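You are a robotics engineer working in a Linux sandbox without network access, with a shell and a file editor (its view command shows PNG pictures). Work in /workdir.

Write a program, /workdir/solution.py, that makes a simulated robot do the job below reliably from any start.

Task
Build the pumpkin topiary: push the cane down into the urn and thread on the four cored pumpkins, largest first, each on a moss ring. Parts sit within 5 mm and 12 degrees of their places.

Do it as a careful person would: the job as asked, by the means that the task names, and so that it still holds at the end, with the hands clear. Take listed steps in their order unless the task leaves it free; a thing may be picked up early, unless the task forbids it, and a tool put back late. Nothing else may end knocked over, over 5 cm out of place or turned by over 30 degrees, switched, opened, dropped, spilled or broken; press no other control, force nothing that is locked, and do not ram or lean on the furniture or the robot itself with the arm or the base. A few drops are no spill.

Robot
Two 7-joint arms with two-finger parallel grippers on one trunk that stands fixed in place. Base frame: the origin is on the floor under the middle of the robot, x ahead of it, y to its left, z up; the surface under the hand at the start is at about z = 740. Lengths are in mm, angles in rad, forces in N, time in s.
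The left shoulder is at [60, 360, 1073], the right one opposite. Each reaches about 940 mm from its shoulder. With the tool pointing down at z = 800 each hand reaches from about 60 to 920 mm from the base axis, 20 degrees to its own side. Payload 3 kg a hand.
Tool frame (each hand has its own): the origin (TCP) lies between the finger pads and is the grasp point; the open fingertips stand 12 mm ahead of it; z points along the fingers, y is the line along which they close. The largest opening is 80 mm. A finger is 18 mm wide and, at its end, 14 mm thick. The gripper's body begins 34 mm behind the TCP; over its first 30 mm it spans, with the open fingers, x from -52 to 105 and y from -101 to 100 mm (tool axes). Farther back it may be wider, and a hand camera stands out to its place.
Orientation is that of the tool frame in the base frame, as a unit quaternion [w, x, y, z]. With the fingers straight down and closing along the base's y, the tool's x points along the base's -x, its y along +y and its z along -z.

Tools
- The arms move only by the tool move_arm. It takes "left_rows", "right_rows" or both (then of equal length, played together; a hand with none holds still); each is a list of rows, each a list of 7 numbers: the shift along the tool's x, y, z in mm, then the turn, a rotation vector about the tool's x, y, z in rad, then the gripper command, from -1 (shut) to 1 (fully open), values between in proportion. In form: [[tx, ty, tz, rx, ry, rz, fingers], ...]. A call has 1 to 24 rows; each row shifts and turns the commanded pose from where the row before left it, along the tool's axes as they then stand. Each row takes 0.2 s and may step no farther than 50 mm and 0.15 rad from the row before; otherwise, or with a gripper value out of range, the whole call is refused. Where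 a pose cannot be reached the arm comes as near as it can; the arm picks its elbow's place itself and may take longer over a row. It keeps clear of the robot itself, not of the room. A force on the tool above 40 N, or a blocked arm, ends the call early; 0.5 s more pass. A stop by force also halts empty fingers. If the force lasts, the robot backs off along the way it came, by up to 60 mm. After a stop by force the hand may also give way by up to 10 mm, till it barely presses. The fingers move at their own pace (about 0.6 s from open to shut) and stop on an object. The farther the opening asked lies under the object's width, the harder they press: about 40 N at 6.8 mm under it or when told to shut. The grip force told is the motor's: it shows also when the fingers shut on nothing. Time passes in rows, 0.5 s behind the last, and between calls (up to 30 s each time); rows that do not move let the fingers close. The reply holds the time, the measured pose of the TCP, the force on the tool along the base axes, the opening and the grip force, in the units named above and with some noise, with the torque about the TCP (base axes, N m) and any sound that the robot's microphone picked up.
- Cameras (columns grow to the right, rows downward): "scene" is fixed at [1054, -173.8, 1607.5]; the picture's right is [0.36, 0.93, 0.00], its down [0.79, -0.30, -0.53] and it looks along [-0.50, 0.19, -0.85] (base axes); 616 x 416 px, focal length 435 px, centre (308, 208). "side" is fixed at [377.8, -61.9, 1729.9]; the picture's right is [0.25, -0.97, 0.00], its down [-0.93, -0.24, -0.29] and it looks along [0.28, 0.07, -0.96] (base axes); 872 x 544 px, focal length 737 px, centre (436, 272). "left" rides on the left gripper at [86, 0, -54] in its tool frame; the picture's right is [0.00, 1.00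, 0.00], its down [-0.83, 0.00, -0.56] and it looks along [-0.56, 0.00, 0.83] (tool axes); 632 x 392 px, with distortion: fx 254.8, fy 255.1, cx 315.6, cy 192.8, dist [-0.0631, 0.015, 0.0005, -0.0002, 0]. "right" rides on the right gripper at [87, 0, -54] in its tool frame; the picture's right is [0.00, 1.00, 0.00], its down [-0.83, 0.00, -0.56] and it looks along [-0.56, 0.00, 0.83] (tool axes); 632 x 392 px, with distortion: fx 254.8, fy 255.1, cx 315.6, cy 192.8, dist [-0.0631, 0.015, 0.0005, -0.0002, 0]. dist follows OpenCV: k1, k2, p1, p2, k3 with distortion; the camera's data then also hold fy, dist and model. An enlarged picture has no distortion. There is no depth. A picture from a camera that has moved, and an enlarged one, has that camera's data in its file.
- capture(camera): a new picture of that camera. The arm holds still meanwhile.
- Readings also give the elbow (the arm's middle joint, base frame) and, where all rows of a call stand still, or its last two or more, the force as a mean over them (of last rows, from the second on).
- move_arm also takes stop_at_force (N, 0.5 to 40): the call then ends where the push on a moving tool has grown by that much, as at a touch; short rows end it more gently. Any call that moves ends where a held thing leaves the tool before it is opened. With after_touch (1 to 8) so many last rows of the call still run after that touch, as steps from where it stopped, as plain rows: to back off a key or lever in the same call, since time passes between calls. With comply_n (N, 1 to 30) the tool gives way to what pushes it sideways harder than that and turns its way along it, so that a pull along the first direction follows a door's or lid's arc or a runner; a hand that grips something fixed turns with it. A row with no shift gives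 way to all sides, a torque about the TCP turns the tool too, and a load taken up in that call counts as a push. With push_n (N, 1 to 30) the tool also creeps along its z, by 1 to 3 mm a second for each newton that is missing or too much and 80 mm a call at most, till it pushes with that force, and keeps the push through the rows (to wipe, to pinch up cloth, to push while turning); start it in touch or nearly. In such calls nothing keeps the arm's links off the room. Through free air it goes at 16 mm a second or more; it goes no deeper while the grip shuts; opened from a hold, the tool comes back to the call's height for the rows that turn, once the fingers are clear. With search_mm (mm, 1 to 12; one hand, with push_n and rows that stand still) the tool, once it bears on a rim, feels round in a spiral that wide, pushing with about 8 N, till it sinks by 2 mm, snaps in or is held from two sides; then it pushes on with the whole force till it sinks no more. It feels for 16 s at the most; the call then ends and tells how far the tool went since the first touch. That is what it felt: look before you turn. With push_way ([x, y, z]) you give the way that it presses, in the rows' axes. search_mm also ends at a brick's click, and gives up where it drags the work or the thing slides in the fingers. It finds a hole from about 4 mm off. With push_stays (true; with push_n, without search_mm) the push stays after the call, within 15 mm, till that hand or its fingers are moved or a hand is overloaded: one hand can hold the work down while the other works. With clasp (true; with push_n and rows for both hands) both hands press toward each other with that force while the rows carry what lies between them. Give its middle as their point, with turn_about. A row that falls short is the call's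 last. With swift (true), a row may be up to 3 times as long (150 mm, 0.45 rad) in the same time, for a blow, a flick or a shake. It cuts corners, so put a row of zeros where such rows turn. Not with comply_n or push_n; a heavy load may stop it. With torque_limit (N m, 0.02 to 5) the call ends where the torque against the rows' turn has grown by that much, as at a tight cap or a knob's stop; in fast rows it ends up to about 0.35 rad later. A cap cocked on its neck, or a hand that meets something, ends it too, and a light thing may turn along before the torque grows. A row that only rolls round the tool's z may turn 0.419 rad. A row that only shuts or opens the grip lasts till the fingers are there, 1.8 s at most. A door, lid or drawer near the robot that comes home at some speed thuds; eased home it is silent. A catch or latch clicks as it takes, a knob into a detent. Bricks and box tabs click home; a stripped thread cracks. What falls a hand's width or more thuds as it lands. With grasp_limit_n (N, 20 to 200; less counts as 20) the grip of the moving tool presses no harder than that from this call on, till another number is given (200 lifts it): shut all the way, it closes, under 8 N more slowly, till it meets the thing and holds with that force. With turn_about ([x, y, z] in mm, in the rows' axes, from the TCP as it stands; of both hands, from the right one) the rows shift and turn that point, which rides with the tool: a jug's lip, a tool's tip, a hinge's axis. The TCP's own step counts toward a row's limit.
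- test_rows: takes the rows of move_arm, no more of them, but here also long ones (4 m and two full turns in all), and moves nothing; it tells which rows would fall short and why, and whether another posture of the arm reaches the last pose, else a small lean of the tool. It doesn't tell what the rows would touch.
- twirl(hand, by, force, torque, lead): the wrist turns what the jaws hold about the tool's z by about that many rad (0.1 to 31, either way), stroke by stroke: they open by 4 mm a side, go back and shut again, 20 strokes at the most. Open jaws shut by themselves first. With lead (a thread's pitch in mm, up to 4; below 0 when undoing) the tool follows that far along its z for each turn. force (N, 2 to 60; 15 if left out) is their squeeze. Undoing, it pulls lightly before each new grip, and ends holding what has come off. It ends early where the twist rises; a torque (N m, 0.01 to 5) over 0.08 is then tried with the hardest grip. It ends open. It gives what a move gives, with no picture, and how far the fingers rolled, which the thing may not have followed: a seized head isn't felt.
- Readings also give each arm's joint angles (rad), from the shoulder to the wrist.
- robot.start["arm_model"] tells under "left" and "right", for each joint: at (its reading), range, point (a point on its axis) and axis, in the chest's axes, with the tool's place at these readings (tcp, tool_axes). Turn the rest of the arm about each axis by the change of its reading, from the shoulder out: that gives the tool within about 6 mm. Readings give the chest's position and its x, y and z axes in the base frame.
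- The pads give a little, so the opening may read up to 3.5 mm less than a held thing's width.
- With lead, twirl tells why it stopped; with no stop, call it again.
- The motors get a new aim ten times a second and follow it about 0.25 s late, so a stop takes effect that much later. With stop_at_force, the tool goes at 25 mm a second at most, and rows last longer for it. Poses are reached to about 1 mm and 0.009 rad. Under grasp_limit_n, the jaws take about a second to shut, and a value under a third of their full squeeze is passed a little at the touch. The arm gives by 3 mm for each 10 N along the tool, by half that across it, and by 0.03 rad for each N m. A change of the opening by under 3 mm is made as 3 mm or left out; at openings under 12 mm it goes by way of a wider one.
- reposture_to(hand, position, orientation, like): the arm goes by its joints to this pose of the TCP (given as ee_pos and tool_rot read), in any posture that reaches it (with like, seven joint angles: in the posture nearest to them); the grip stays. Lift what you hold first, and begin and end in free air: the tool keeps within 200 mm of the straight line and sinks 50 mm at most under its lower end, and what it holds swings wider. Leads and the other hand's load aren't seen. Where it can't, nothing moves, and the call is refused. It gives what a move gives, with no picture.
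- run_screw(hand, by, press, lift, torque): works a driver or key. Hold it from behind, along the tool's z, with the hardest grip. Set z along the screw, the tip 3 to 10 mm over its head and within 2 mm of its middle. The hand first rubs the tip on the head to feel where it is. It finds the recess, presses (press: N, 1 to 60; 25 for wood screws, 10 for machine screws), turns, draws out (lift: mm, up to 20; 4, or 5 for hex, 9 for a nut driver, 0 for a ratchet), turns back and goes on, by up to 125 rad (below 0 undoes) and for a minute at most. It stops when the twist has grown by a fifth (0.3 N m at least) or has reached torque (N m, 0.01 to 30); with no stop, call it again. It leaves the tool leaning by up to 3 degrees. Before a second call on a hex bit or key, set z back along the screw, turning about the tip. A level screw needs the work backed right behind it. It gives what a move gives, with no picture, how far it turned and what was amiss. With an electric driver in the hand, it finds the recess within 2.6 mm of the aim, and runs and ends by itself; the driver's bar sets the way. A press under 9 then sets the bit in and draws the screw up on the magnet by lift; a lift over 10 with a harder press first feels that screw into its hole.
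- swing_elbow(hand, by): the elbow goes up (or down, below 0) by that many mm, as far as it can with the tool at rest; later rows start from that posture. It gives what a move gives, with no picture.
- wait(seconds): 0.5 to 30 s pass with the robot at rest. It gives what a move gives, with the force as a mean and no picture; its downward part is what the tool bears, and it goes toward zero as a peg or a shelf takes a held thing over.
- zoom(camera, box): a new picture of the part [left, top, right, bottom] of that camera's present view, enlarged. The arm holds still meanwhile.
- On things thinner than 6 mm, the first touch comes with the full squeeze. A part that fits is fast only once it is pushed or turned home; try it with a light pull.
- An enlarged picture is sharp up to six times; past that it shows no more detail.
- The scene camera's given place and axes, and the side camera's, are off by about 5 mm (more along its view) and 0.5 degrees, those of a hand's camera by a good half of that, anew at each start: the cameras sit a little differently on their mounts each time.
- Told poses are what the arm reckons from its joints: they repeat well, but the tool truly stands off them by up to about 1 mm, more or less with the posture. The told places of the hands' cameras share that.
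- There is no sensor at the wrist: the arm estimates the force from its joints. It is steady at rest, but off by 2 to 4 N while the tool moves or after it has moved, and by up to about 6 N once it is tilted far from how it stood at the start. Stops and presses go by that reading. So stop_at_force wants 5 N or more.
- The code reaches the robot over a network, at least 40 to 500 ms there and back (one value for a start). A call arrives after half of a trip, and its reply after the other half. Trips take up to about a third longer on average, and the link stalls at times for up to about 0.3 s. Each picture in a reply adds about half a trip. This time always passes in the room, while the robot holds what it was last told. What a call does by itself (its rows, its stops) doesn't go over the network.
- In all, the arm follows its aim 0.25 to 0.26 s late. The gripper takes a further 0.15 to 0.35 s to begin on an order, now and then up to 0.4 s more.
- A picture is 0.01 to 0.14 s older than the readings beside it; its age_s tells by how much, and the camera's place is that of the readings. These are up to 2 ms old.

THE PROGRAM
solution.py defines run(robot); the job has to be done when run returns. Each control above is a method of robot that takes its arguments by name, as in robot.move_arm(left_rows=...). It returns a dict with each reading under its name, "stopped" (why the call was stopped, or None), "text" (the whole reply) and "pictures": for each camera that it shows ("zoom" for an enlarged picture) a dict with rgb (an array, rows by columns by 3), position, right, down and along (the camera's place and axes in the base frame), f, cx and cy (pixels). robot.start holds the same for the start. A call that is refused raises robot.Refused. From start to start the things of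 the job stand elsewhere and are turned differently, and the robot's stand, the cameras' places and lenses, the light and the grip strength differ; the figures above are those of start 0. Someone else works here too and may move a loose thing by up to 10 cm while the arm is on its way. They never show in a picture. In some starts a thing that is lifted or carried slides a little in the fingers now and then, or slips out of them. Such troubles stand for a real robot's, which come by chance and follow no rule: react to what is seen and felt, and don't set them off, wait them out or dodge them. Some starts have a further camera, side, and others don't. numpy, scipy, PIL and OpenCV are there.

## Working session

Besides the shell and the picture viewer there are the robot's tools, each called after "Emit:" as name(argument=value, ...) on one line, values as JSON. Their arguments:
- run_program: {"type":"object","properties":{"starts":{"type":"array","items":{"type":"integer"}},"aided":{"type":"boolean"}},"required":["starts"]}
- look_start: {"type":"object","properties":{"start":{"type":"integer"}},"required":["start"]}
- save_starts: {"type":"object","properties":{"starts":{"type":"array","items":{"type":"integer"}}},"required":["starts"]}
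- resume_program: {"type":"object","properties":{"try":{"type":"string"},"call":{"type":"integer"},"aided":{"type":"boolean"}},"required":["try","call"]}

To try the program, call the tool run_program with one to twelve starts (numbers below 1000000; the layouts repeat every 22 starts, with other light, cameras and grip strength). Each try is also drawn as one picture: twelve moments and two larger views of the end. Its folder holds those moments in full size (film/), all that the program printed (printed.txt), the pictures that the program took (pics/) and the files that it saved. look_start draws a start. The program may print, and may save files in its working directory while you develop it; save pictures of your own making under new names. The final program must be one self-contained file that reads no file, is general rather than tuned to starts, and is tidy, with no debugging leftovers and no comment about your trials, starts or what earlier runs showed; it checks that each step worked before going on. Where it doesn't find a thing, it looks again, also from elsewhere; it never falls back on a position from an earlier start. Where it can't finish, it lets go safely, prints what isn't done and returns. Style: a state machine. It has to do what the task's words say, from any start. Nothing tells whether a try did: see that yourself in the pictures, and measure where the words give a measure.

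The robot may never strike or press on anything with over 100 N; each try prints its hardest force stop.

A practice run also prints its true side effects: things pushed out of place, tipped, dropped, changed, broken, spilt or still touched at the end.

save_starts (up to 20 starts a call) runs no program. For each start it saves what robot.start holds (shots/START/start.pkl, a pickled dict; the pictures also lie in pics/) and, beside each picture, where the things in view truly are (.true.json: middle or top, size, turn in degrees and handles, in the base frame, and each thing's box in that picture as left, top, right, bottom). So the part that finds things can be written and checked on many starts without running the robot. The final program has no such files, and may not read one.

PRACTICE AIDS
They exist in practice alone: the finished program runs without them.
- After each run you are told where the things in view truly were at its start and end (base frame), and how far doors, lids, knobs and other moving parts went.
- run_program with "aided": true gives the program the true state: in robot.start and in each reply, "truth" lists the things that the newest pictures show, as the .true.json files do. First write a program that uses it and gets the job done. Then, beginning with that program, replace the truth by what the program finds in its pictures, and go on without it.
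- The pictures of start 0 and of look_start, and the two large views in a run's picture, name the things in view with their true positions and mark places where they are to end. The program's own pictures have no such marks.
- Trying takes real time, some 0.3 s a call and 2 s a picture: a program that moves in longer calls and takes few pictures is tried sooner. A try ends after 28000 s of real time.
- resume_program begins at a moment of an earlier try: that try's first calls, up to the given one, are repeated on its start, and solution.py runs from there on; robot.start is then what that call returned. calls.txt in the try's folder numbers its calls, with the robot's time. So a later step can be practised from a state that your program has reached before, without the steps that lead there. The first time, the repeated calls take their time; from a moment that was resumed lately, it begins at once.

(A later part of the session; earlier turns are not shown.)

```bash
cd /workdir
cat > tools/data.py <<'E'
import pickle,glob,numpy as np,cv2
def runs():
    for f in sorted(glob.glob('/workdir/runs/01[123]_*/data.pkl')):
        yield f.split('/')[-2].split('start')[1],pickle.load(open(f,'rb'))
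def proj(p,P):
    d=np.atleast_2d(P)-p['position']; c=np.stack([d@p['right'],d@p['down'],d@p['along']],-1)
    K=np.array([[p['f'],0,p['cx']],[0,p.get('fy',p['f']),p['cy']],[0,0,1]])
    return cv2.projectPoints(c,np.zeros(3),np.zeros(3),K,np.array(p.get('dist',[0]*5),float))[0].reshape(-1,2)
def sheet(ims,cols,path):
    ims=list(ims)
    while len(ims)%cols: ims.append(np.zeros_like(ims[0]))
    cv2.imwrite(path,np.vstack([np.hstack(ims[i:i+cols]) for i in range(0,len(ims),cols)])[:,:,::-1])
E
python3 - <<'E'
import sys; sys.path.insert(0,'/workdir/tools')
from data import *
W=[]
for n,d in runs():
  T={t['name'].split()[0]:np.array(t['centre']) for t in d['truth']}
  for s in d['shots']:
    if s['tag']=='survey':
        p=s['pic']; im=p['rgb'].astype(float)
        def col(P,r):
            a=np.linspace(0,6.28,40); Q=P+np.c_[r*np.cos(a),r*np.sin(a),0*a]; uv=np.clip(proj(p,Q).round().astype(int),0,[631,391])
            c=np.median(im[uv[:,1],uv[:,0]],0)+4; return f"{np.log(c[0]/c[1]):+.2f},{np.log(c[1]/c[2]):+.2f},{c[1]:3.0f}"
        c=T['garden']
        print(f"{n:>3}{s['hand'][0]}",'brd',col(c+[60,0,-16],45),'tab',col(c+[-65,0,-28],10),'foam',col(T['iron']+[0,0,26],25),'ring',col(T['moss']+[0,0,5],14),'cane',col(c+[0,0,2],1),'or',col(T['large']+[0,0,12],15),'wh',col(T['medium']+[0,0,12],14))
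    if s['tag']=='part' and s['thing']['name'][:3] in('med','ste'):
        W.append(cv2.resize(s['pic']['rgb'][:,121:510],(170,170),interpolation=cv2.INTER_AREA))
sheet(W,10,'/workdir/view/a.png')
E
```

```text
 18l brd +0.26,+0.18, 96 tab -0.05,+0.16,115 foam -0.33,+0.35, 64 ring -0.14,+1.22, 80 cane +0.04,+0.33, 84 or +0.58,+1.00, 80 wh +0.11,+0.15,137
 18r brd +0.24,+0.22,105 tab -0.01,+0.18,126 foam -0.29,+0.36, 72 ring -0.13,+1.13, 71 cane -0.04,+0.46, 93 or +0.62,+0.96, 88 wh +0.17,+0.21,146
  2l brd +0.16,+0.18,106 tab -0.06,+0.16,129 foam -0.33,+0.36, 68 ring -0.14,+1.06, 90 cane +0.09,+0.20,106 or +0.59,+1.03, 84 wh +0.14,+0.18,112
  2r brd +0.15,+0.20,108 tab -0.05,+0.18,133 foam -0.32,+0.38, 69 ring -0.14,+1.12, 92 cane -0.05,+0.49,101 or +0.59,+0.98, 93 wh +0.13,+0.20,144
100l brd +0.12,+0.20,124 tab -0.05,+0.20,136 foam -0.37,+0.37, 73 ring -0.15,+1.03,100 cane -0.07,+0.53,100 or +0.56,+0.99, 94 wh +0.10,+0.16,164
100r brd +0.15,+0.17,116 tab -0.03,+0.18,132 foam -0.32,+0.36, 70 ring -0.14,+1.29, 80 cane -0.08,+0.54,106 or +0.58,+0.92, 92 wh +0.12,+0.17,158
109l brd +0.14,+0.21,122 tab -0.08,+0.23,134 foam -0.34,+0.41, 70 ring -0.18,+1.15, 92 cane -0.08,+0.54,106 or +0.58,+1.08, 86 wh +0.10,+0.21,161
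109r brd +0.13,+0.21,114 tab -0.05,+0.20,125 foam -0.34,+0.41, 66 ring -0.14,+1.11, 88 cane +0.09,+0.25,101 or +0.57,+1.05, 90 wh +0.10,+0.19,150
 11l brd +0.15,+0.22,111 tab -0.07,+0.21,136 foam -0.34,+0.39, 73 ring -0.14,+1.08, 92 cane +0.01,+0.46, 84 or +0.60,+1.19, 84 wh +0.11,+0.18,160
 11r brd +0.14,+0.18,108 tab -0.08,+0.17,132 foam -0.35,+0.36, 70 ring -0.12,+1.07,102 cane +0.04,+0.37, 92 or +0.54,+1.04, 94 wh +0.11,+0.14,149
 14l brd +0.05,+0.10,106 tab -0.15,+0.13,119 foam -0.46,+0.29, 62 ring -0.26,+1.06, 80 cane -0.16,+0.49, 96 or +0.47,+0.96, 76 wh +0.02,+0.11,140
 14r brd +0.19,+0.20,116 tab -0.01,+0.19,131 foam -0.32,+0.37, 69 ring -0.12,+1.27, 75 cane -0.03,+0.51,105 or +0.38,+0.95, 96 wh +0.15,+0.17,148
 25l brd +0.06,+0.08,159 tab -0.11,+0.09,166 foam -0.42,+0.28, 90 ring -0.11,+0.24,108 cane -0.08,+0.40,103 or +0.32,+0.89,104 wh +0.06,+0.08,162
 25r brd +0.18,+0.15,148 tab +0.01,+0.15,156 foam -0.26,+0.34, 85 ring -0.08,+1.00,106 cane +0.02,+0.44,116 or +0.66,+1.02, 83 wh +0.17,+0.14,178
  3l brd +0.13,+0.16,152 tab -0.04,+0.18,162 foam -0.32,+0.34, 88 ring -0.13,+1.00,104 cane -0.08,+0.54,120 or +0.57,+0.99,104 wh +0.14,+0.18,162
  3r brd +0.16,+0.19,134 tab -0.02,+0.18,144 foam -0.31,+0.35, 78 ring -0.13,+1.20, 96 cane -0.06,+0.50,102 or +0.63,+1.10, 76 wh +0.16,+0.17,142
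 42l brd +0.14,+0.18, 98 tab -0.06,+0.16,127 foam -0.35,+0.36, 71 ring -0.17,+1.14, 94 cane -0.07,+0.53, 87 or +0.57,+0.91, 88 wh +0.11,+0.15,154
 42r brd -0.20,+0.36, 68 tab +0.01,+0.20,118 foam -0.26,+0.37, 65 ring -0.09,+1.21, 86 cane +0.07,+0.46, 70 or +0.63,+0.99, 89 wh +0.17,+0.19,144
 48l brd +0.15,+0.25, 98 tab -0.01,+0.21,135 foam -0.29,+0.37, 61 ring -0.13,+1.19, 89 cane -0.04,+0.54, 96 or +0.61,+1.00, 82 wh +0.13,+0.15,146
 48r brd +0.20,+0.18, 90 tab +0.02,+0.22,134 foam -0.26,+0.37, 62 ring -0.10,+1.33, 83 cane -0.01,+0.48,102 or +0.63,+1.02, 90 wh +0.16,+0.19,143
 50l brd +0.13,+0.18,102 tab -0.07,+0.16,125 foam -0.33,+0.38, 56 ring -0.11,+0.93, 80 cane -0.10,+0.48, 99 or +0.59,+0.96, 78 wh +0.11,+0.17,146
 50r brd +0.14,+0.17,100 tab -0.08,+0.16,128 foam -0.37,+0.37, 61 ring -0.14,+0.56, 92 cane +0.00,+0.36, 89 or +0.55,+0.98, 80 wh +0.10,+0.20,132
 59l brd +0.14,+0.20,100 tab -0.05,+0.22,112 foam -0.35,+0.39, 58 ring -0.15,+1.17, 69 cane -0.03,+0.56, 61 or +0.49,+1.03, 72 wh +0.14,+0.21,124
 59r brd +0.18,+0.24, 98 tab -0.02,+0.21,115 foam -0.32,+0.45, 58 ring -0.09,+1.18, 73 cane +0.09,+0.36, 82 or +0.55,+0.91, 72 wh +0.15,+0.21,122
  8l brd +0.18,+0.17,113 tab -0.03,+0.18,112 foam -0.30,+0.39, 59 ring -0.12,+1.29, 90 cane -0.05,+0.47,104 or +0.63,+1.02, 75 wh +0.16,+0.18,132
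  8r brd +0.13,+0.15,148 tab -0.05,+0.14,141 foam -0.34,+0.32, 84 ring -0.15,+1.14,108 cane -0.07,+0.46,128 or +0.58,+0.92,104 wh +0.12,+0.15,188
 80l brd +0.10,+0.16,111 tab -0.09,+0.15,123 foam -0.39,+0.35, 65 ring -0.20,+1.12, 82 cane -0.05,+0.39, 89 or +0.55,+0.94, 74 wh +0.09,+0.12,146
 80r brd +0.10,+0.15,118 tab -0.08,+0.15,130 foam -0.35,+0.31, 71 ring -0.17,+1.15, 76 cane -0.01,+0.39, 95 or +0.56,+1.05, 87 wh +0.12,+0.15,141
```

View /workdir/view/a.png

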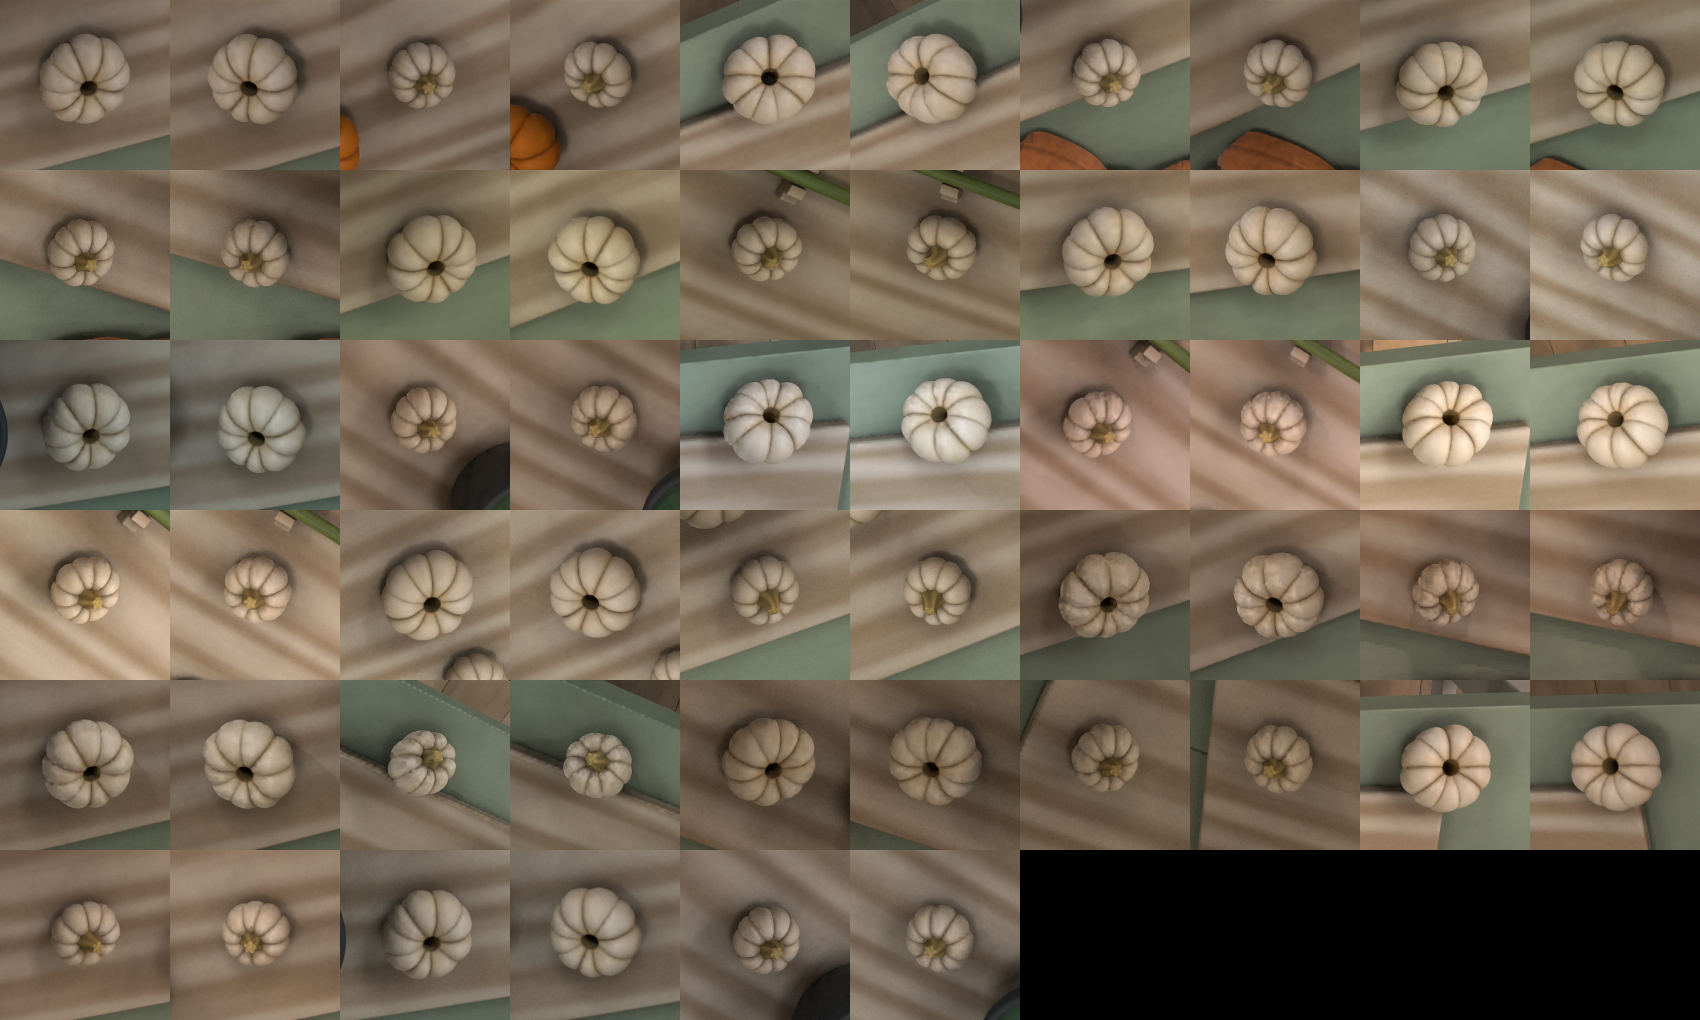

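```bash
cd /workdir; ls; ls tools runs; cat tools/base.py; cat tools/kin.py; cat tools/data.py
```

```text
pics
runs
shots
solution.py
start0
tools
view
runs:
002_start1
004_start18
005_start18
006_start12
007_start12
008_start12
009_start12
010_start12
011_start18
011_start2
012_start100
012_start109
012_start11
012_start14
012_start25
012_start3
012_start42
012_start48
012_start50
012_start59
012_start8
012_start80

tools:
base.py
collect.py
data.py
kin.py
lay.py
mont.py
tile.py
truth.py
import numpy as np, pickle, time
from scipy.spatial.transform import Rotation as Rot
def qR(q): return Rot.from_quat([q[1],q[2],q[3],q[0]]).as_matrix()
def Rq(R):
    q=Rot.from_matrix(R).as_quat(); return [float(q[3]),float(q[0]),float(q[1]),float(q[2])]
DOWN=np.diag([-1.,1,-1])
def Rz(a): return Rot.from_rotvec([0,0,np.radians(a)]).as_matrix()
def Ry(a): return Rot.from_rotvec([0,np.radians(a),0]).as_matrix()
def Rx(a): return Rot.from_rotvec([np.radians(a),0,0]).as_matrix()
class B:
    def __init__(s,robot):
        s.r=robot; s.last=robot.start; s.g={h:(1. if s.last[h+'_finger_force']<5 and s.last[h+'_grip_width']>70 else -1.) for h in('left','right')}
        s.cmd={h:s.pose(h) for h in s.g}
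    def pose(s,h): return np.array(s.last[h+'_ee_pos']),qR(s.last[h+'_tool_rot'])
    def rows(s,h,p,R,step=45,astep=.14):
        p0,R0=s.cmd[h]; rv=Rot.from_matrix(R0.T@R).as_rotvec()
        n=int(max(1,np.ceil(np.linalg.norm(p-p0)/step),np.ceil(np.linalg.norm(rv)/astep)))
        out=[];Rc=R0
        for i in range(n):
            out.append([float(v) for v in (*(Rc.T@(p-p0)/n),*(rv/n),s.g[h])]); Rc=Rc@Rot.from_rotvec(rv/n).as_matrix()
        return out
    def go(s,h,p,R,step=45,astep=.14,**kw):
        p=np.array(p,float); rows=s.rows(h,p,R,step,astep); s.cmd[h]=(p,R)
        for i in range(0,len(rows),24):
            s.last=s.r.move_arm(**{h+'_rows':rows[i:i+24]},**kw)
            if s.last['stopped']: s.cmd[h]=s.pose(h); break
        pp,RR=s.pose(h)
        print(h,'go',np.round(p,1),'err',np.round(pp-p,1),'ang',round(Rot.from_matrix(RR.T@R).magnitude(),4),'F',s.last[h+'_contact_force'],'w',s.last[h+'_grip_width'],'t',s.last['time_s'],s.extra())
    def extra(s): return [l for l in s.last['text'].split('\n') if not l.startswith(('left','right','chest','time','stops so'))] or ''
    def grip(s,h,g,**kw):
        s.g[h]=g; s.last=s.r.move_arm(**{h+'_rows':[[0,0,0,0,0,0,g]]},**kw); s.say(h,'grip')
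    def zoom(s,cam,P,half,pic=None):
        if cam in s.g:
            p,R=s.pose(cam); pic=dict(position=p+R@[86,0,-54],right=R@[0,1,0],down=R@[-.83,0,-.56],along=R@[-.56,0,.83],**{k:s.r.start['pictures'][cam][k] for k in('f','cx','cy')}) if 'pictures' in s.r.start and cam in s.r.start['pictures'] else dict(position=p+R@[86,0,-54],right=R@[0,1,0],down=R@[-.83,0,-.56],along=R@[-.56,0,.83],f=255,cx=316,cy=196)
        else: pic=pic or s.r.capture(camera=cam)['pictures'][cam]
        d=np.array(P)-pic['position']; z=d@pic['along']
        u=pic['cx']+pic['f']*(d@pic['right'])/z; v=pic['cy']+pic['f']*(d@pic['down'])/z; w=pic['f']*half/z
        return s.r.zoom(camera=cam,box=[max(0,int(u-w)),max(0,int(v-w)),int(u+w),min(391,int(v+w))])
    def exact(s,h,p,R,**kw):
        p=np.array(p,float); s.go(h,p,R,**kw)
        for _ in range(2):
            pp,RR=s.pose(h)
            if np.linalg.norm(pp-p)<.3 and Rot.from_matrix(RR.T@R).magnitude()<.003: break
            c,C=s.cmd[h]; s.go(h,c+p-pp,R@RR.T@C)
    def camto(s,h,P,d,R):
        along=R@np.array([-.56,0,.83]); s.go(h,np.array(P)-along*d-R@np.array([86,0,-54]),R)
    def say(s,h,tag=''):
        L=s.last; print(tag,L[h+'_ee_pos'],'F',L[h+'_contact_force'],'T',L[h+'_ft_torque'],'w',L[h+'_grip_width'],L[h+'_finger_force'],s.extra())
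    def things(s,r,only=''):
        return [(t['name'][:9],t['centre'],t.get('tilt')) for t in r.get('truth',[]) if t['name'].startswith(('iron','garden','moss','large','medium','small','stemmed')) and t['name'].startswith(only)]
import numpy as np
from scipy.spatial.transform import Rotation as Rot
def rotm(ax,a):
    x,y,z=ax; K=np.array([[0,-z,y],[z,0,-x],[-y,x,0]]); return np.eye(3)+np.sin(a)*K+(1-np.cos(a))*K@K
class Arm:
    def __init__(s,start,h):
        m=start['arm_model'][h]; c=np.array(start['chest position'])
        s.at=np.array(m['at']); s.rng=np.array(m['range']); s.pt=np.array(m['point'])+c
        s.ax=np.array(m['axis']); s.ax/=np.linalg.norm(s.ax,axis=1)[:,None]; s.tcp=np.array(m['tcp'])+c; s.R=np.array(m['tool_axes']).T
    def fk(s,q):
        R=np.eye(3); t=np.zeros(3); P=[];A=[]
        for i in range(7):
            P.append(R@s.pt[i]+t); A.append(R@s.ax[i])
            Ri=rotm(s.ax[i],q[i]-s.at[i]); t=t+R@(s.pt[i]-Ri@s.pt[i]); R=R@Ri
        return R@s.tcp+t,R@s.R,np.array(P),np.array(A)
    def ik(s,p,R,q,it=60):
        q=np.array(q,float)
        for _ in range(it):
            pp,RR,P,A=s.fk(q)
            e=np.r_[(p-pp)/300,Rot.from_matrix(R@RR.T).as_rotvec()]
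            if np.linalg.norm(e)<1e-3: return q,True
            J=np.vstack([np.cross(A,pp-P).T/300,A.T])
            dq=J.T@np.linalg.solve(J@J.T+2e-3*np.eye(6),e)
            q=np.clip(q+dq*min(1,.4/np.abs(dq).max()),s.rng[:,0]+.03,s.rng[:,1]-.03)
        return q,False
import pickle,glob,numpy as np,cv2
def runs():
    for f in sorted(glob.glob('/workdir/runs/01[123]_*/data.pkl')):
        yield f.split('/')[-2].split('start')[1],pickle.load(open(f,'rb'))
def proj(p,P):
    d=np.atleast_2d(P)-p['position']; c=np.stack([d@p['right'],d@p['down'],d@p['along']],-1)
    K=np.array([[p['f'],0,p['cx']],[0,p.get('fy',p['f']),p['cy']],[0,0,1]])
    return cv2.projectPoints(c,np.zeros(3),np.zeros(3),K,np.array(p.get('dist',[0]*5),float))[0].reshape(-1,2)
def sheet(ims,cols,path):
    ims=list(ims)
    while len(ims)%cols: ims.append(np.zeros_like(ims[0]))
    cv2.imwrite(path,np.vstack([np.hstack(ims[i:i+cols]) for i in range(0,len(ims),cols)])[:,:,::-1])
```

```bash
cd /workdir; cat tools/collect.py; cat tools/lay.py; cat tools/truth.py; python3 tools/lay.py | head -150
```

```text
import numpy as np, pickle, time
from scipy.spatial.transform import Rotation as Rot
def qR(q): return Rot.from_quat([q[1],q[2],q[3],q[0]]).as_matrix()
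def Rq(R):
    q=Rot.from_matrix(R).as_quat(); return [float(q[3]),float(q[0]),float(q[1]),float(q[2])]
DOWN=np.diag([-1.,1,-1])
def Rz(a): return Rot.from_rotvec([0,0,np.radians(a)]).as_matrix()
def Ry(a): return Rot.from_rotvec([0,np.radians(a),0]).as_matrix()
def Rx(a): return Rot.from_rotvec([np.radians(a),0,0]).as_matrix()
class B:
    def __init__(s,robot):
        s.r=robot; s.last=robot.start; s.g={h:(1. if s.last[h+'_finger_force']<5 and s.last[h+'_grip_width']>70 else -1.) for h in('left','right')}
        s.cmd={h:s.pose(h) for h in s.g}
    def pose(s,h): return np.array(s.last[h+'_ee_pos']),qR(s.last[h+'_tool_rot'])
    def rows(s,h,p,R,step=45,astep=.14):
        p0,R0=s.cmd[h]; rv=Rot.from_matrix(R0.T@R).as_rotvec()
        n=int(max(1,np.ceil(np.linalg.norm(p-p0)/step),np.ceil(np.linalg.norm(rv)/astep)))
        out=[];Rc=R0
        for i in range(n):
            out.append([float(v) for v in (*(Rc.T@(p-p0)/n),*(rv/n),s.g[h])]); Rc=Rc@Rot.from_rotvec(rv/n).as_matrix()
        return out
    def go(s,h,p,R,step=45,astep=.14,**kw):
        p=np.array(p,float); rows=s.rows(h,p,R,step,astep); s.cmd[h]=(p,R)
        for i in range(0,len(rows),24):
            s.last=s.r.move_arm(**{h+'_rows':rows[i:i+24]},**kw)
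            if s.last['stopped']: s.cmd[h]=s.pose(h); break
        pp,RR=s.pose(h)
        print(h,'go',np.round(p,1),'err',np.round(pp-p,1),'ang',round(Rot.from_matrix(RR.T@R).magnitude(),4),'F',s.last[h+'_contact_force'],'w',s.last[h+'_grip_width'],'t',s.last['time_s'],s.extra())
    def extra(s): return [l for l in s.last['text'].split('\n') if not l.startswith(('left','right','chest','time','stops so'))] or ''
    def grip(s,h,g,**kw):
        s.g[h]=g; s.last=s.r.move_arm(**{h+'_rows':[[0,0,0,0,0,0,g]]},**kw); s.say(h,'grip')
    def zoom(s,cam,P,half,pic=None):
        if cam in s.g:
            p,R=s.pose(cam); pic=dict(position=p+R@[86,0,-54],right=R@[0,1,0],down=R@[-.83,0,-.56],along=R@[-.56,0,.83],**{k:s.r.start['pictures'][cam][k] for k in('f','cx','cy')}) if 'pictures' in s.r.start and cam in s.r.start['pictures'] else dict(position=p+R@[86,0,-54],right=R@[0,1,0],down=R@[-.83,0,-.56],along=R@[-.56,0,.83],f=255,cx=316,cy=196)
        else: pic=pic or s.r.capture(camera=cam)['pictures'][cam]
        d=np.array(P)-pic['position']; z=d@pic['along']
        u=pic['cx']+pic['f']*(d@pic['right'])/z; v=pic['cy']+pic['f']*(d@pic['down'])/z; w=pic['f']*half/z
        return s.r.zoom(camera=cam,box=[max(0,int(u-w)),max(0,int(v-w)),int(u+w),min(391,int(v+w))])
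    def exact(s,h,p,R,**kw):
        p=np.array(p,float); s.go(h,p,R,**kw)
        for _ in range(2):
            pp,RR=s.pose(h)
            if np.linalg.norm(pp-p)<.3 and Rot.from_matrix(RR.T@R).magnitude()<.003: break
            c,C=s.cmd[h]; s.go(h,c+p-pp,R@RR.T@C)
    def camto(s,h,P,d,R):
        along=R@np.array([-.56,0,.83]); s.go(h,np.array(P)-along*d-R@np.array([86,0,-54]),R)
    def say(s,h,tag=''):
        L=s.last; print(tag,L[h+'_ee_pos'],'F',L[h+'_contact_force'],'T',L[h+'_ft_torque'],'w',L[h+'_grip_width'],L[h+'_finger_force'],s.extra())
    def things(s,r,only=''):
        return [(t['name'][:9],t['centre'],t.get('tilt')) for t in r.get('truth',[]) if t['name'].startswith(('iron','garden','moss','large','medium','small','stemmed')) and t['name'].startswith(only)]
import numpy as np
from scipy.spatial.transform import Rotation as Rot
def rotm(ax,a):
    x,y,z=ax; K=np.array([[0,-z,y],[z,0,-x],[-y,x,0]]); return np.eye(3)+np.sin(a)*K+(1-np.cos(a))*K@K
class Arm:
    def __init__(s,start,h):
        m=start['arm_model'][h]; c=np.array(start['chest position'])
        s.at=np.array(m['at']); s.rng=np.array(m['range']); s.pt=np.array(m['point'])+c
        s.ax=np.array(m['axis']); s.ax/=np.linalg.norm(s.ax,axis=1)[:,None]; s.tcp=np.array(m['tcp'])+c; s.R=np.array(m['tool_axes']).T
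    def fk(s,q):
        R=np.eye(3); t=np.zeros(3); P=[];A=[]
        for i in range(7):
            P.append(R@s.pt[i]+t); A.append(R@s.ax[i])
            Ri=rotm(s.ax[i],q[i]-s.at[i]); t=t+R@(s.pt[i]-Ri@s.pt[i]); R=R@Ri
        return R@s.tcp+t,R@s.R,np.array(P),np.array(A)
    def ik(s,p,R,q,it=60):
        q=np.array(q,float)
        for _ in range(it):
            pp,RR,P,A=s.fk(q)
            e=np.r_[(p-pp)/300,Rot.from_matrix(R@RR.T).as_rotvec()]
            if np.linalg.norm(e)<1e-3: return q,True
            J=np.vstack([np.cross(A,pp-P).T/300,A.T])
            dq=J.T@np.linalg.solve(J@J.T+2e-3*np.eye(6),e)
            q=np.clip(q+dq*min(1,.4/np.abs(dq).max()),s.rng[:,0]+.03,s.rng[:,1]-.03)
        return q,False
def ori(yaw,pitch=0): return Rz(yaw)@DOWN@Ry(pitch)
def run(robot):
    import sys; sys.stdout=open('log.txt','w')
    b=B(robot); T=robot.start['truth']; data=dict(truth=T,start=robot.start,shots=[])
    parts=[t for t in T if t['name'].startswith(('moss','large','medium','small','stemmed'))]
    u=np.array([t for t in T if t['name']=='iron urn'][0]['centre']); H=np.array([u[0],u[1],808.])
    cane=np.array([t for t in T if t['name']=='garden cane'][0]['centre'])
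    arms={h:Arm(robot.start,h) for h in b.g}; sg=dict(left=1,right=-1)
    def keep(tag,h,r,**kw):
        p=r['pictures'].get('zoom') or r['pictures'][h]
        data['shots'].append(dict(tag=tag,hand=h,pic=p,pose=b.pose(h),q=b.last[h+'_joint angles'],truth=r.get('truth'),**kw))
    def ok(h,p,R): return arms[h].ik(np.array(p,float),R,arms[h].at)[1]
    def zoom(h,P,half):
        p,R=b.pose(h); c=robot.start['pictures'][h]
        d=R.T@(np.array(P)-p)-[86,0,-54]; x,y,z=d[1],d@[-.83,0,-.56],d@[-.56,0,.83]
        uv=cv2.projectPoints(np.array([[x,y,z]]),np.zeros(3),np.zeros(3),np.array([[c['f'],0,c['cx']],[0,c['fy'],c['cy']],[0,0,1]]),np.array(c['dist'],float))[0].ravel()
        w=max(33,c['f']*half/z); Hh,W=c['rgb'].shape[:2]
        if not(15<uv[0]<W-15 and 15<uv[1]<Hh-15): return None
        box=[int(max(0,uv[0]-w)),int(max(0,uv[1]-w)),int(min(W,uv[0]+w)),int(min(Hh,uv[1]+w))]
        r=robot.zoom(camera=h,box=box); r['pictures']['zoom']['box']=box
        return r
    import cv2
    def park(h): b.go(h,[330,360*sg[h],1130],DOWN)
    park('left'); park('right')
    print(robot.test_rows(left_rows=[[-300,0,0,0,0,0,1],[-500,0,0,0,0,0,1]]))
    for h in('left','right'):
        sh=np.array([60,360*sg[h]]); rad=np.degrees(np.arctan2(*(H[:2]-sh)[::-1]))
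        b.go(h,[590,cane[1]+140*sg[h],1080],DOWN)
        keep('survey',h,robot.capture(camera=h))
        Hh,W=robot.start['pictures'][h]['rgb'].shape[:2]
        for x0 in(.05,.45):
            for y0 in(0,.3):
                keep('surveyzoom',h,robot.zoom(camera=h,box=[int(W*x0),int(Hh*y0),int(W*(x0+.5)),int(Hh*(y0+.5))]))
        for k,(al,el,d,be,th) in enumerate([(0,52,330,0,0),(0,52,330,40,0),(0,52,330,-40,0),(0,35,300,0,20),(50,56,190,0,0),(-50,56,190,0,0),(0,65,190,0,-20),(0,42,200,0,15),(-35,50,300,-25,0),(35,50,300,25,0)]):
            a=rad+al; cam=H+d*(Rz(a)@[-np.cos(np.radians(el)),0,np.sin(np.radians(el))]); R=ori(a+be,th); p=cam-R@[86,0,-54]
            if not ok(h,p,R) or p[2]<870: continue
            b.go(h,p,R); r=zoom(h,H,55)
            if r: keep('calib',h,r,k=k,P=H)
        p,R=b.pose(h); b.go(h,[p[0],p[1],1030],DOWN)
        for t in parts:
            P=np.array(t['centre'])
            if (P[1]-cane[1])*sg[h]<0 or (P[1]==cane[1] and h=='left'): continue
            a=np.degrees(np.arctan2(*(P[:2]-sh)[::-1])); R=ori(a)
            for s in(-1,1):
                p=np.array([P[0],P[1],1020])+Rz(a)@[-50,100*s,0]
                while not ok(h,p,R): p-=Rz(a)@[15,0,0]
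                b.go(h,p,R); r=zoom(h,P,50)
                if r: keep('part',h,r,thing=t)
        if h=='right':
            for s in(-1,1):
                b.go(h,[cane[0]-30,cane[1]+50*s,1020],DOWN); keep('cane',h,zoom(h,cane,90))
        print('joints',b.last[h+'_joint angles'])
        park(h)
    pickle.dump(data,open('data.pkl','wb'))
import sys,pickle,numpy as np
sys.path.insert(0,'tools')
from truth import truth
for s in range(0,40):
    st=pickle.load(open(f'/workdir/shots/{s}/start.pkl','rb'))
    T=truth(s)
    b=([t for t in T if 'board' in t['name']]+[dict(centre=[0,0],yaw=0)])[0]
    o=f"{s:2d} {'S' if 'side' in st['pictures'] else '-'} B{b['centre'][:2]} {b['yaw']} "
    for t in sorted(T,key=lambda t:t['name']):
        n=t['name']
        if n.startswith(('folded','topi','index')): continue
        c=t['centre']
        o+=f" {n[:2]}({c[0]:.0f},{c[1]:.0f}"+(f",z{c[2]:.0f},t{t['tilt']}" if t['tilt'] not in(0,90) else '')+')'
    print(o)
import json,glob,pickle,sys
def truth(s):
    out={}
    L=[]
    for f in sorted(glob.glob(f'/workdir/shots/{s}/pics/*.true.json')):
        for t in json.load(open(f))['things']:
            k=(t['name'],tuple(t['centre']))
            if k not in out: out[k]=t
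    return list(out.values())
if __name__=='__main__':
  for s in range(int(sys.argv[1]),int(sys.argv[2])):
    st=pickle.load(open(f'/workdir/shots/{s}/start.pkl','rb'))
    print('==',s,list(st['pictures']),st['left_ee_pos'],st['right_ee_pos'],st['chest position'])
    for t in sorted(truth(s),key=lambda t:t['name']):
        print('   ',t['name'],t['centre'],t['size'],t['yaw'],t['tilt'],t['foot_top_z'])
 0 S B[711.0, -12.0] -88.0  ga(611,-15) ir(697,-27) la(841,-226) me(557,167,z764,t44) mo(758,181) mo(740,-209) mo(593,-240) mo(718,-140) sm(830,-25) st(823,-100)
 1 S B[756.0, -59.0] -91.0  ga(656,-57) ir(806,-103) la(804,-292) me(690,219,z762,t32) mo(635,134) mo(711,106) mo(894,-285,z757,t35) mo(639,-233) sm(778,138) st(831,-191)
 2 S B[715.0, -60.0] -90.0  ga(615,-60) ir(741,-70) la(667,-183) me(564,131,z762,t34) mo(671,127) mo(685,65) mo(602,-305) mo(757,36) sm(596,213,z761,t47) st(830,8)
 3 S B[712.0, 102.0] -90.0  ga(612,102) ir(782,183) la(580,-130) me(564,304,z763,t42) mo(821,311) mo(783,45) mo(856,-136,z756,t29) mo(814,-59) sm(731,347) st(669,47)
 4 S B[708.0, -58.0] -88.0  ga(608,-62) ir(748,-56) la(844,-285) me(805,95) mo(614,186) mo(630,91) mo(575,-236,z758,t39) mo(661,-81) sm(707,172) st(810,-153)
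 5 S B[715.0, 40.0] -90.0  ga(615,40) ir(694,15) la(828,-185) me(730,202) mo(570,218,z755,t28) mo(737,285) mo(695,-85) mo(655,-158) sm(828,281) st(822,184)
 6 S B[715.0, 40.0] -90.0  ga(615,40) ir(755,40) la(732,-163) me(785,155) mo(711,272) mo(674,151) mo(771,-46) mo(856,-201,z757,t38) sm(782,242) st(561,-135,z761,t39)
 7 S B[715.0, -48.0] -91.0  ga(615,-46) ir(702,-61) la(764,-282) me(575,215,z763,t36) mo(687,43) mo(574,19,z757,t32) mo(811,4) mo(805,-145) sm(731,124) st(837,77)
 8 S B[715.0, 90.0] -90.0  ga(615,90) ir(782,68) la(743,-125) me(561,344,z761,t27) mo(670,182) mo(744,-28) mo(573,123,z756,t32) mo(568,53,z755,t25) sm(795,268) st(777,188)
 9 S B[715.0, 90.0] -90.0  ga(615,90) ir(710,88) la(806,-124) me(565,249,z763,t36) mo(725,330) mo(637,349) mo(804,156) mo(623,-119) sm(817,53) st(711,-78)
10 S B[699.0, 91.0] -91.0  ga(599,94) ir(739,90) la(732,-105) me(851,257,z763,t41) mo(743,194) mo(749,294) mo(582,-79) mo(724,-4) sm(576,283) st(818,-108)
11 S B[715.0, 90.0] -90.0  ga(615,90) ir(729,96) la(690,-140) me(822,242) mo(672,223) mo(590,273) mo(572,38,z756,t32) mo(861,-117,z755,t27) sm(749,336) st(725,-28)
12 S B[714.0, -19.0] -91.0  ga(614,-18) ir(754,-19) la(723,-227) me(823,93) mo(682,82) mo(831,192) mo(595,174) mo(611,-232) sm(755,236) st(823,-115)
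13 S B[715.0, -60.0] -90.0  ga(615,-60) ir(792,-134) la(769,-286) me(836,174) mo(590,208,z756,t30) mo(681,-158) mo(611,-262) mo(670,-265) sm(671,-5) st(782,35)
14 S B[707.0, 112.0] -91.0  ga(607,113) ir(747,111) la(853,-90,z766,t37) me(778,209) mo(797,359) mo(652,281) mo(601,-37) mo(593,-101) sm(579,305) st(732,21)
15 S B[708.0, 104.0] -86.0  ga(608,98) ir(748,107) la(871,-77,z765,t32) me(774,3) mo(585,274) mo(644,217) mo(751,205) mo(764,-126) sm(774,323) st(642,-114)
16 S B[0, 0] 0  ga(612,87) ir(712,-19) la(854,-126) me(749,253) mo(577,289) mo(663,164) mo(820,8) mo(692,-144) sm(812,349) st(600,-77)
17 S B[695.0, 161.0] -88.0  ga(595,157) ir(735,162) la(811,-59) me(732,390) mo(576,310) mo(754,46) mo(679,35) mo(650,113) sm(809,399) st(613,-66)
18 S B[715.0, -60.0] -90.0  ga(615,-60) ir(761,-152) la(717,-44) me(782,118) mo(765,212,z755,t25) mo(670,-133) mo(861,-259,z755,t27) mo(575,-228,z757,t37) sm(669,260,z756,t180) st(702,35)
19 S B[695.0, -48.0] -92.0  ga(596,-44) ir(735,-50) la(747,-250) me(661,-168) mo(798,199) mo(571,127) mo(579,-198) mo(615,-275) sm(726,184) st(644,-80)
20 S B[712.0, -60.0] -89.0  ga(612,-62) ir(691,-92) la(757,-292) me(722,48) mo(774,184) mo(568,93,z757,t35) mo(593,-249) mo(793,-56) sm(645,217,z758,t28) st(799,60)
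21 S B[713.0, -52.0] -88.0  ga(613,-55) ir(791,-65) la(759,-225) me(817,64) mo(733,192) mo(573,182) mo(691,33) mo(639,-259) sm(831,195) st(659,-111)
22 S B[0, 0] 0  ga(611,-15) ir(697,-27) la(841,-226) me(557,167,z764,t44) mo(758,181) mo(740,-209) mo(593,-240) mo(718,-140) sm(830,-25) st(823,-100)
23 S B[756.0, -59.0] -91.0  ga(656,-57) ir(806,-103) la(804,-292) me(690,219,z762,t32) mo(635,134) mo(711,106) mo(894,-285,z757,t35) mo(639,-233) sm(778,138) st(831,-191)
24 S B[715.0, -60.0] -90.0  ga(615,-60) ir(741,-70) la(667,-183) me(564,131,z762,t34) mo(671,127) mo(685,65) mo(602,-305) mo(757,36) sm(596,213,z761,t47) st(830,8)
25 S B[0, 0] 0  ga(612,102) ir(782,183) la(580,-130) me(564,304,z763,t42) mo(821,311) mo(783,45) mo(856,-136,z756,t29) mo(814,-59) sm(731,347) st(669,47)
26 S B[708.0, -58.0] -88.0  ga(608,-62) ir(748,-56) la(844,-285) me(805,95) mo(614,186) mo(630,91) mo(575,-236,z758,t39) mo(661,-81) sm(707,172) st(810,-153)
27 S B[715.0, 40.0] -90.0  ga(615,40) ir(694,15) la(828,-185) me(730,202) mo(570,218,z755,t28) mo(737,285) mo(695,-85) mo(655,-158) sm(828,281) st(822,184)
28 S B[715.0, 40.0] -90.0  ga(615,40) ir(755,40) la(732,-163) me(785,155) mo(711,272) mo(674,151) mo(771,-46) mo(856,-201,z757,t38) sm(782,242) st(561,-135,z761,t39)
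29 S B[715.0, -48.0] -91.0  ga(615,-46) ir(702,-61) la(764,-282) me(575,215,z763,t36) mo(687,43) mo(574,19,z757,t32) mo(811,4) mo(805,-145) sm(731,124) st(837,77)
30 S B[715.0, 90.0] -90.0  ga(615,90) ir(782,68) la(743,-125) me(561,344,z761,t27) mo(670,182) mo(744,-28) mo(573,123,z756,t32) mo(568,53,z755,t25) sm(795,268) st(777,188)
31 S B[715.0, 90.0] -90.0  ga(615,90) ir(710,88) la(806,-124) me(565,249,z763,t36) mo(725,330) mo(637,349) mo(804,156) mo(623,-119) sm(817,53) st(711,-78)
32 S B[699.0, 91.0] -91.0  ga(599,94) ir(739,90) la(732,-105) me(851,257,z763,t41) mo(743,194) mo(749,294) mo(582,-79) mo(724,-4) sm(576,283) st(818,-108)
33 S B[715.0, 90.0] -90.0  ga(615,90) ir(729,96) la(690,-140) me(822,242) mo(672,223) mo(590,273) mo(572,38,z756,t32) mo(861,-117,z755,t27) sm(749,336) st(725,-28)
34 S B[714.0, -19.0] -91.0  ga(614,-18) ir(754,-19) la(723,-227) me(823,93) mo(682,82) mo(831,192) mo(595,174) mo(611,-232) sm(755,236) st(823,-115)
35 S B[715.0, -60.0] -90.0  ga(615,-60) ir(792,-134) la(769,-286) me(836,174) mo(590,208,z756,t30) mo(681,-158) mo(611,-262) mo(670,-265) sm(671,-5) st(782,35)
36 S B[707.0, 112.0] -91.0  ga(607,113) ir(747,111) la(853,-90,z766,t37) me(778,209) mo(797,359) mo(652,281) mo(601,-37) mo(593,-101) sm(579,305) st(732,21)
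37 S B[708.0, 104.0] -86.0  ga(608,98) ir(748,107) la(871,-77,z765,t32) me(774,3) mo(585,274) mo(644,217) mo(751,205) mo(764,-126) sm(774,323) st(642,-114)
38 S B[712.0, 92.0] -87.0  ga(612,87) ir(712,-19) la(854,-126) me(749,253) mo(577,289) mo(663,164) mo(820,8) mo(692,-144) sm(812,349) st(600,-77)
39 S B[0, 0] 0  ga(595,157) ir(735,162) la(811,-60) me(732,390) mo(576,310) mo(754,45) mo(679,35) mo(650,113) sm(809,398) st(613,-66)
```

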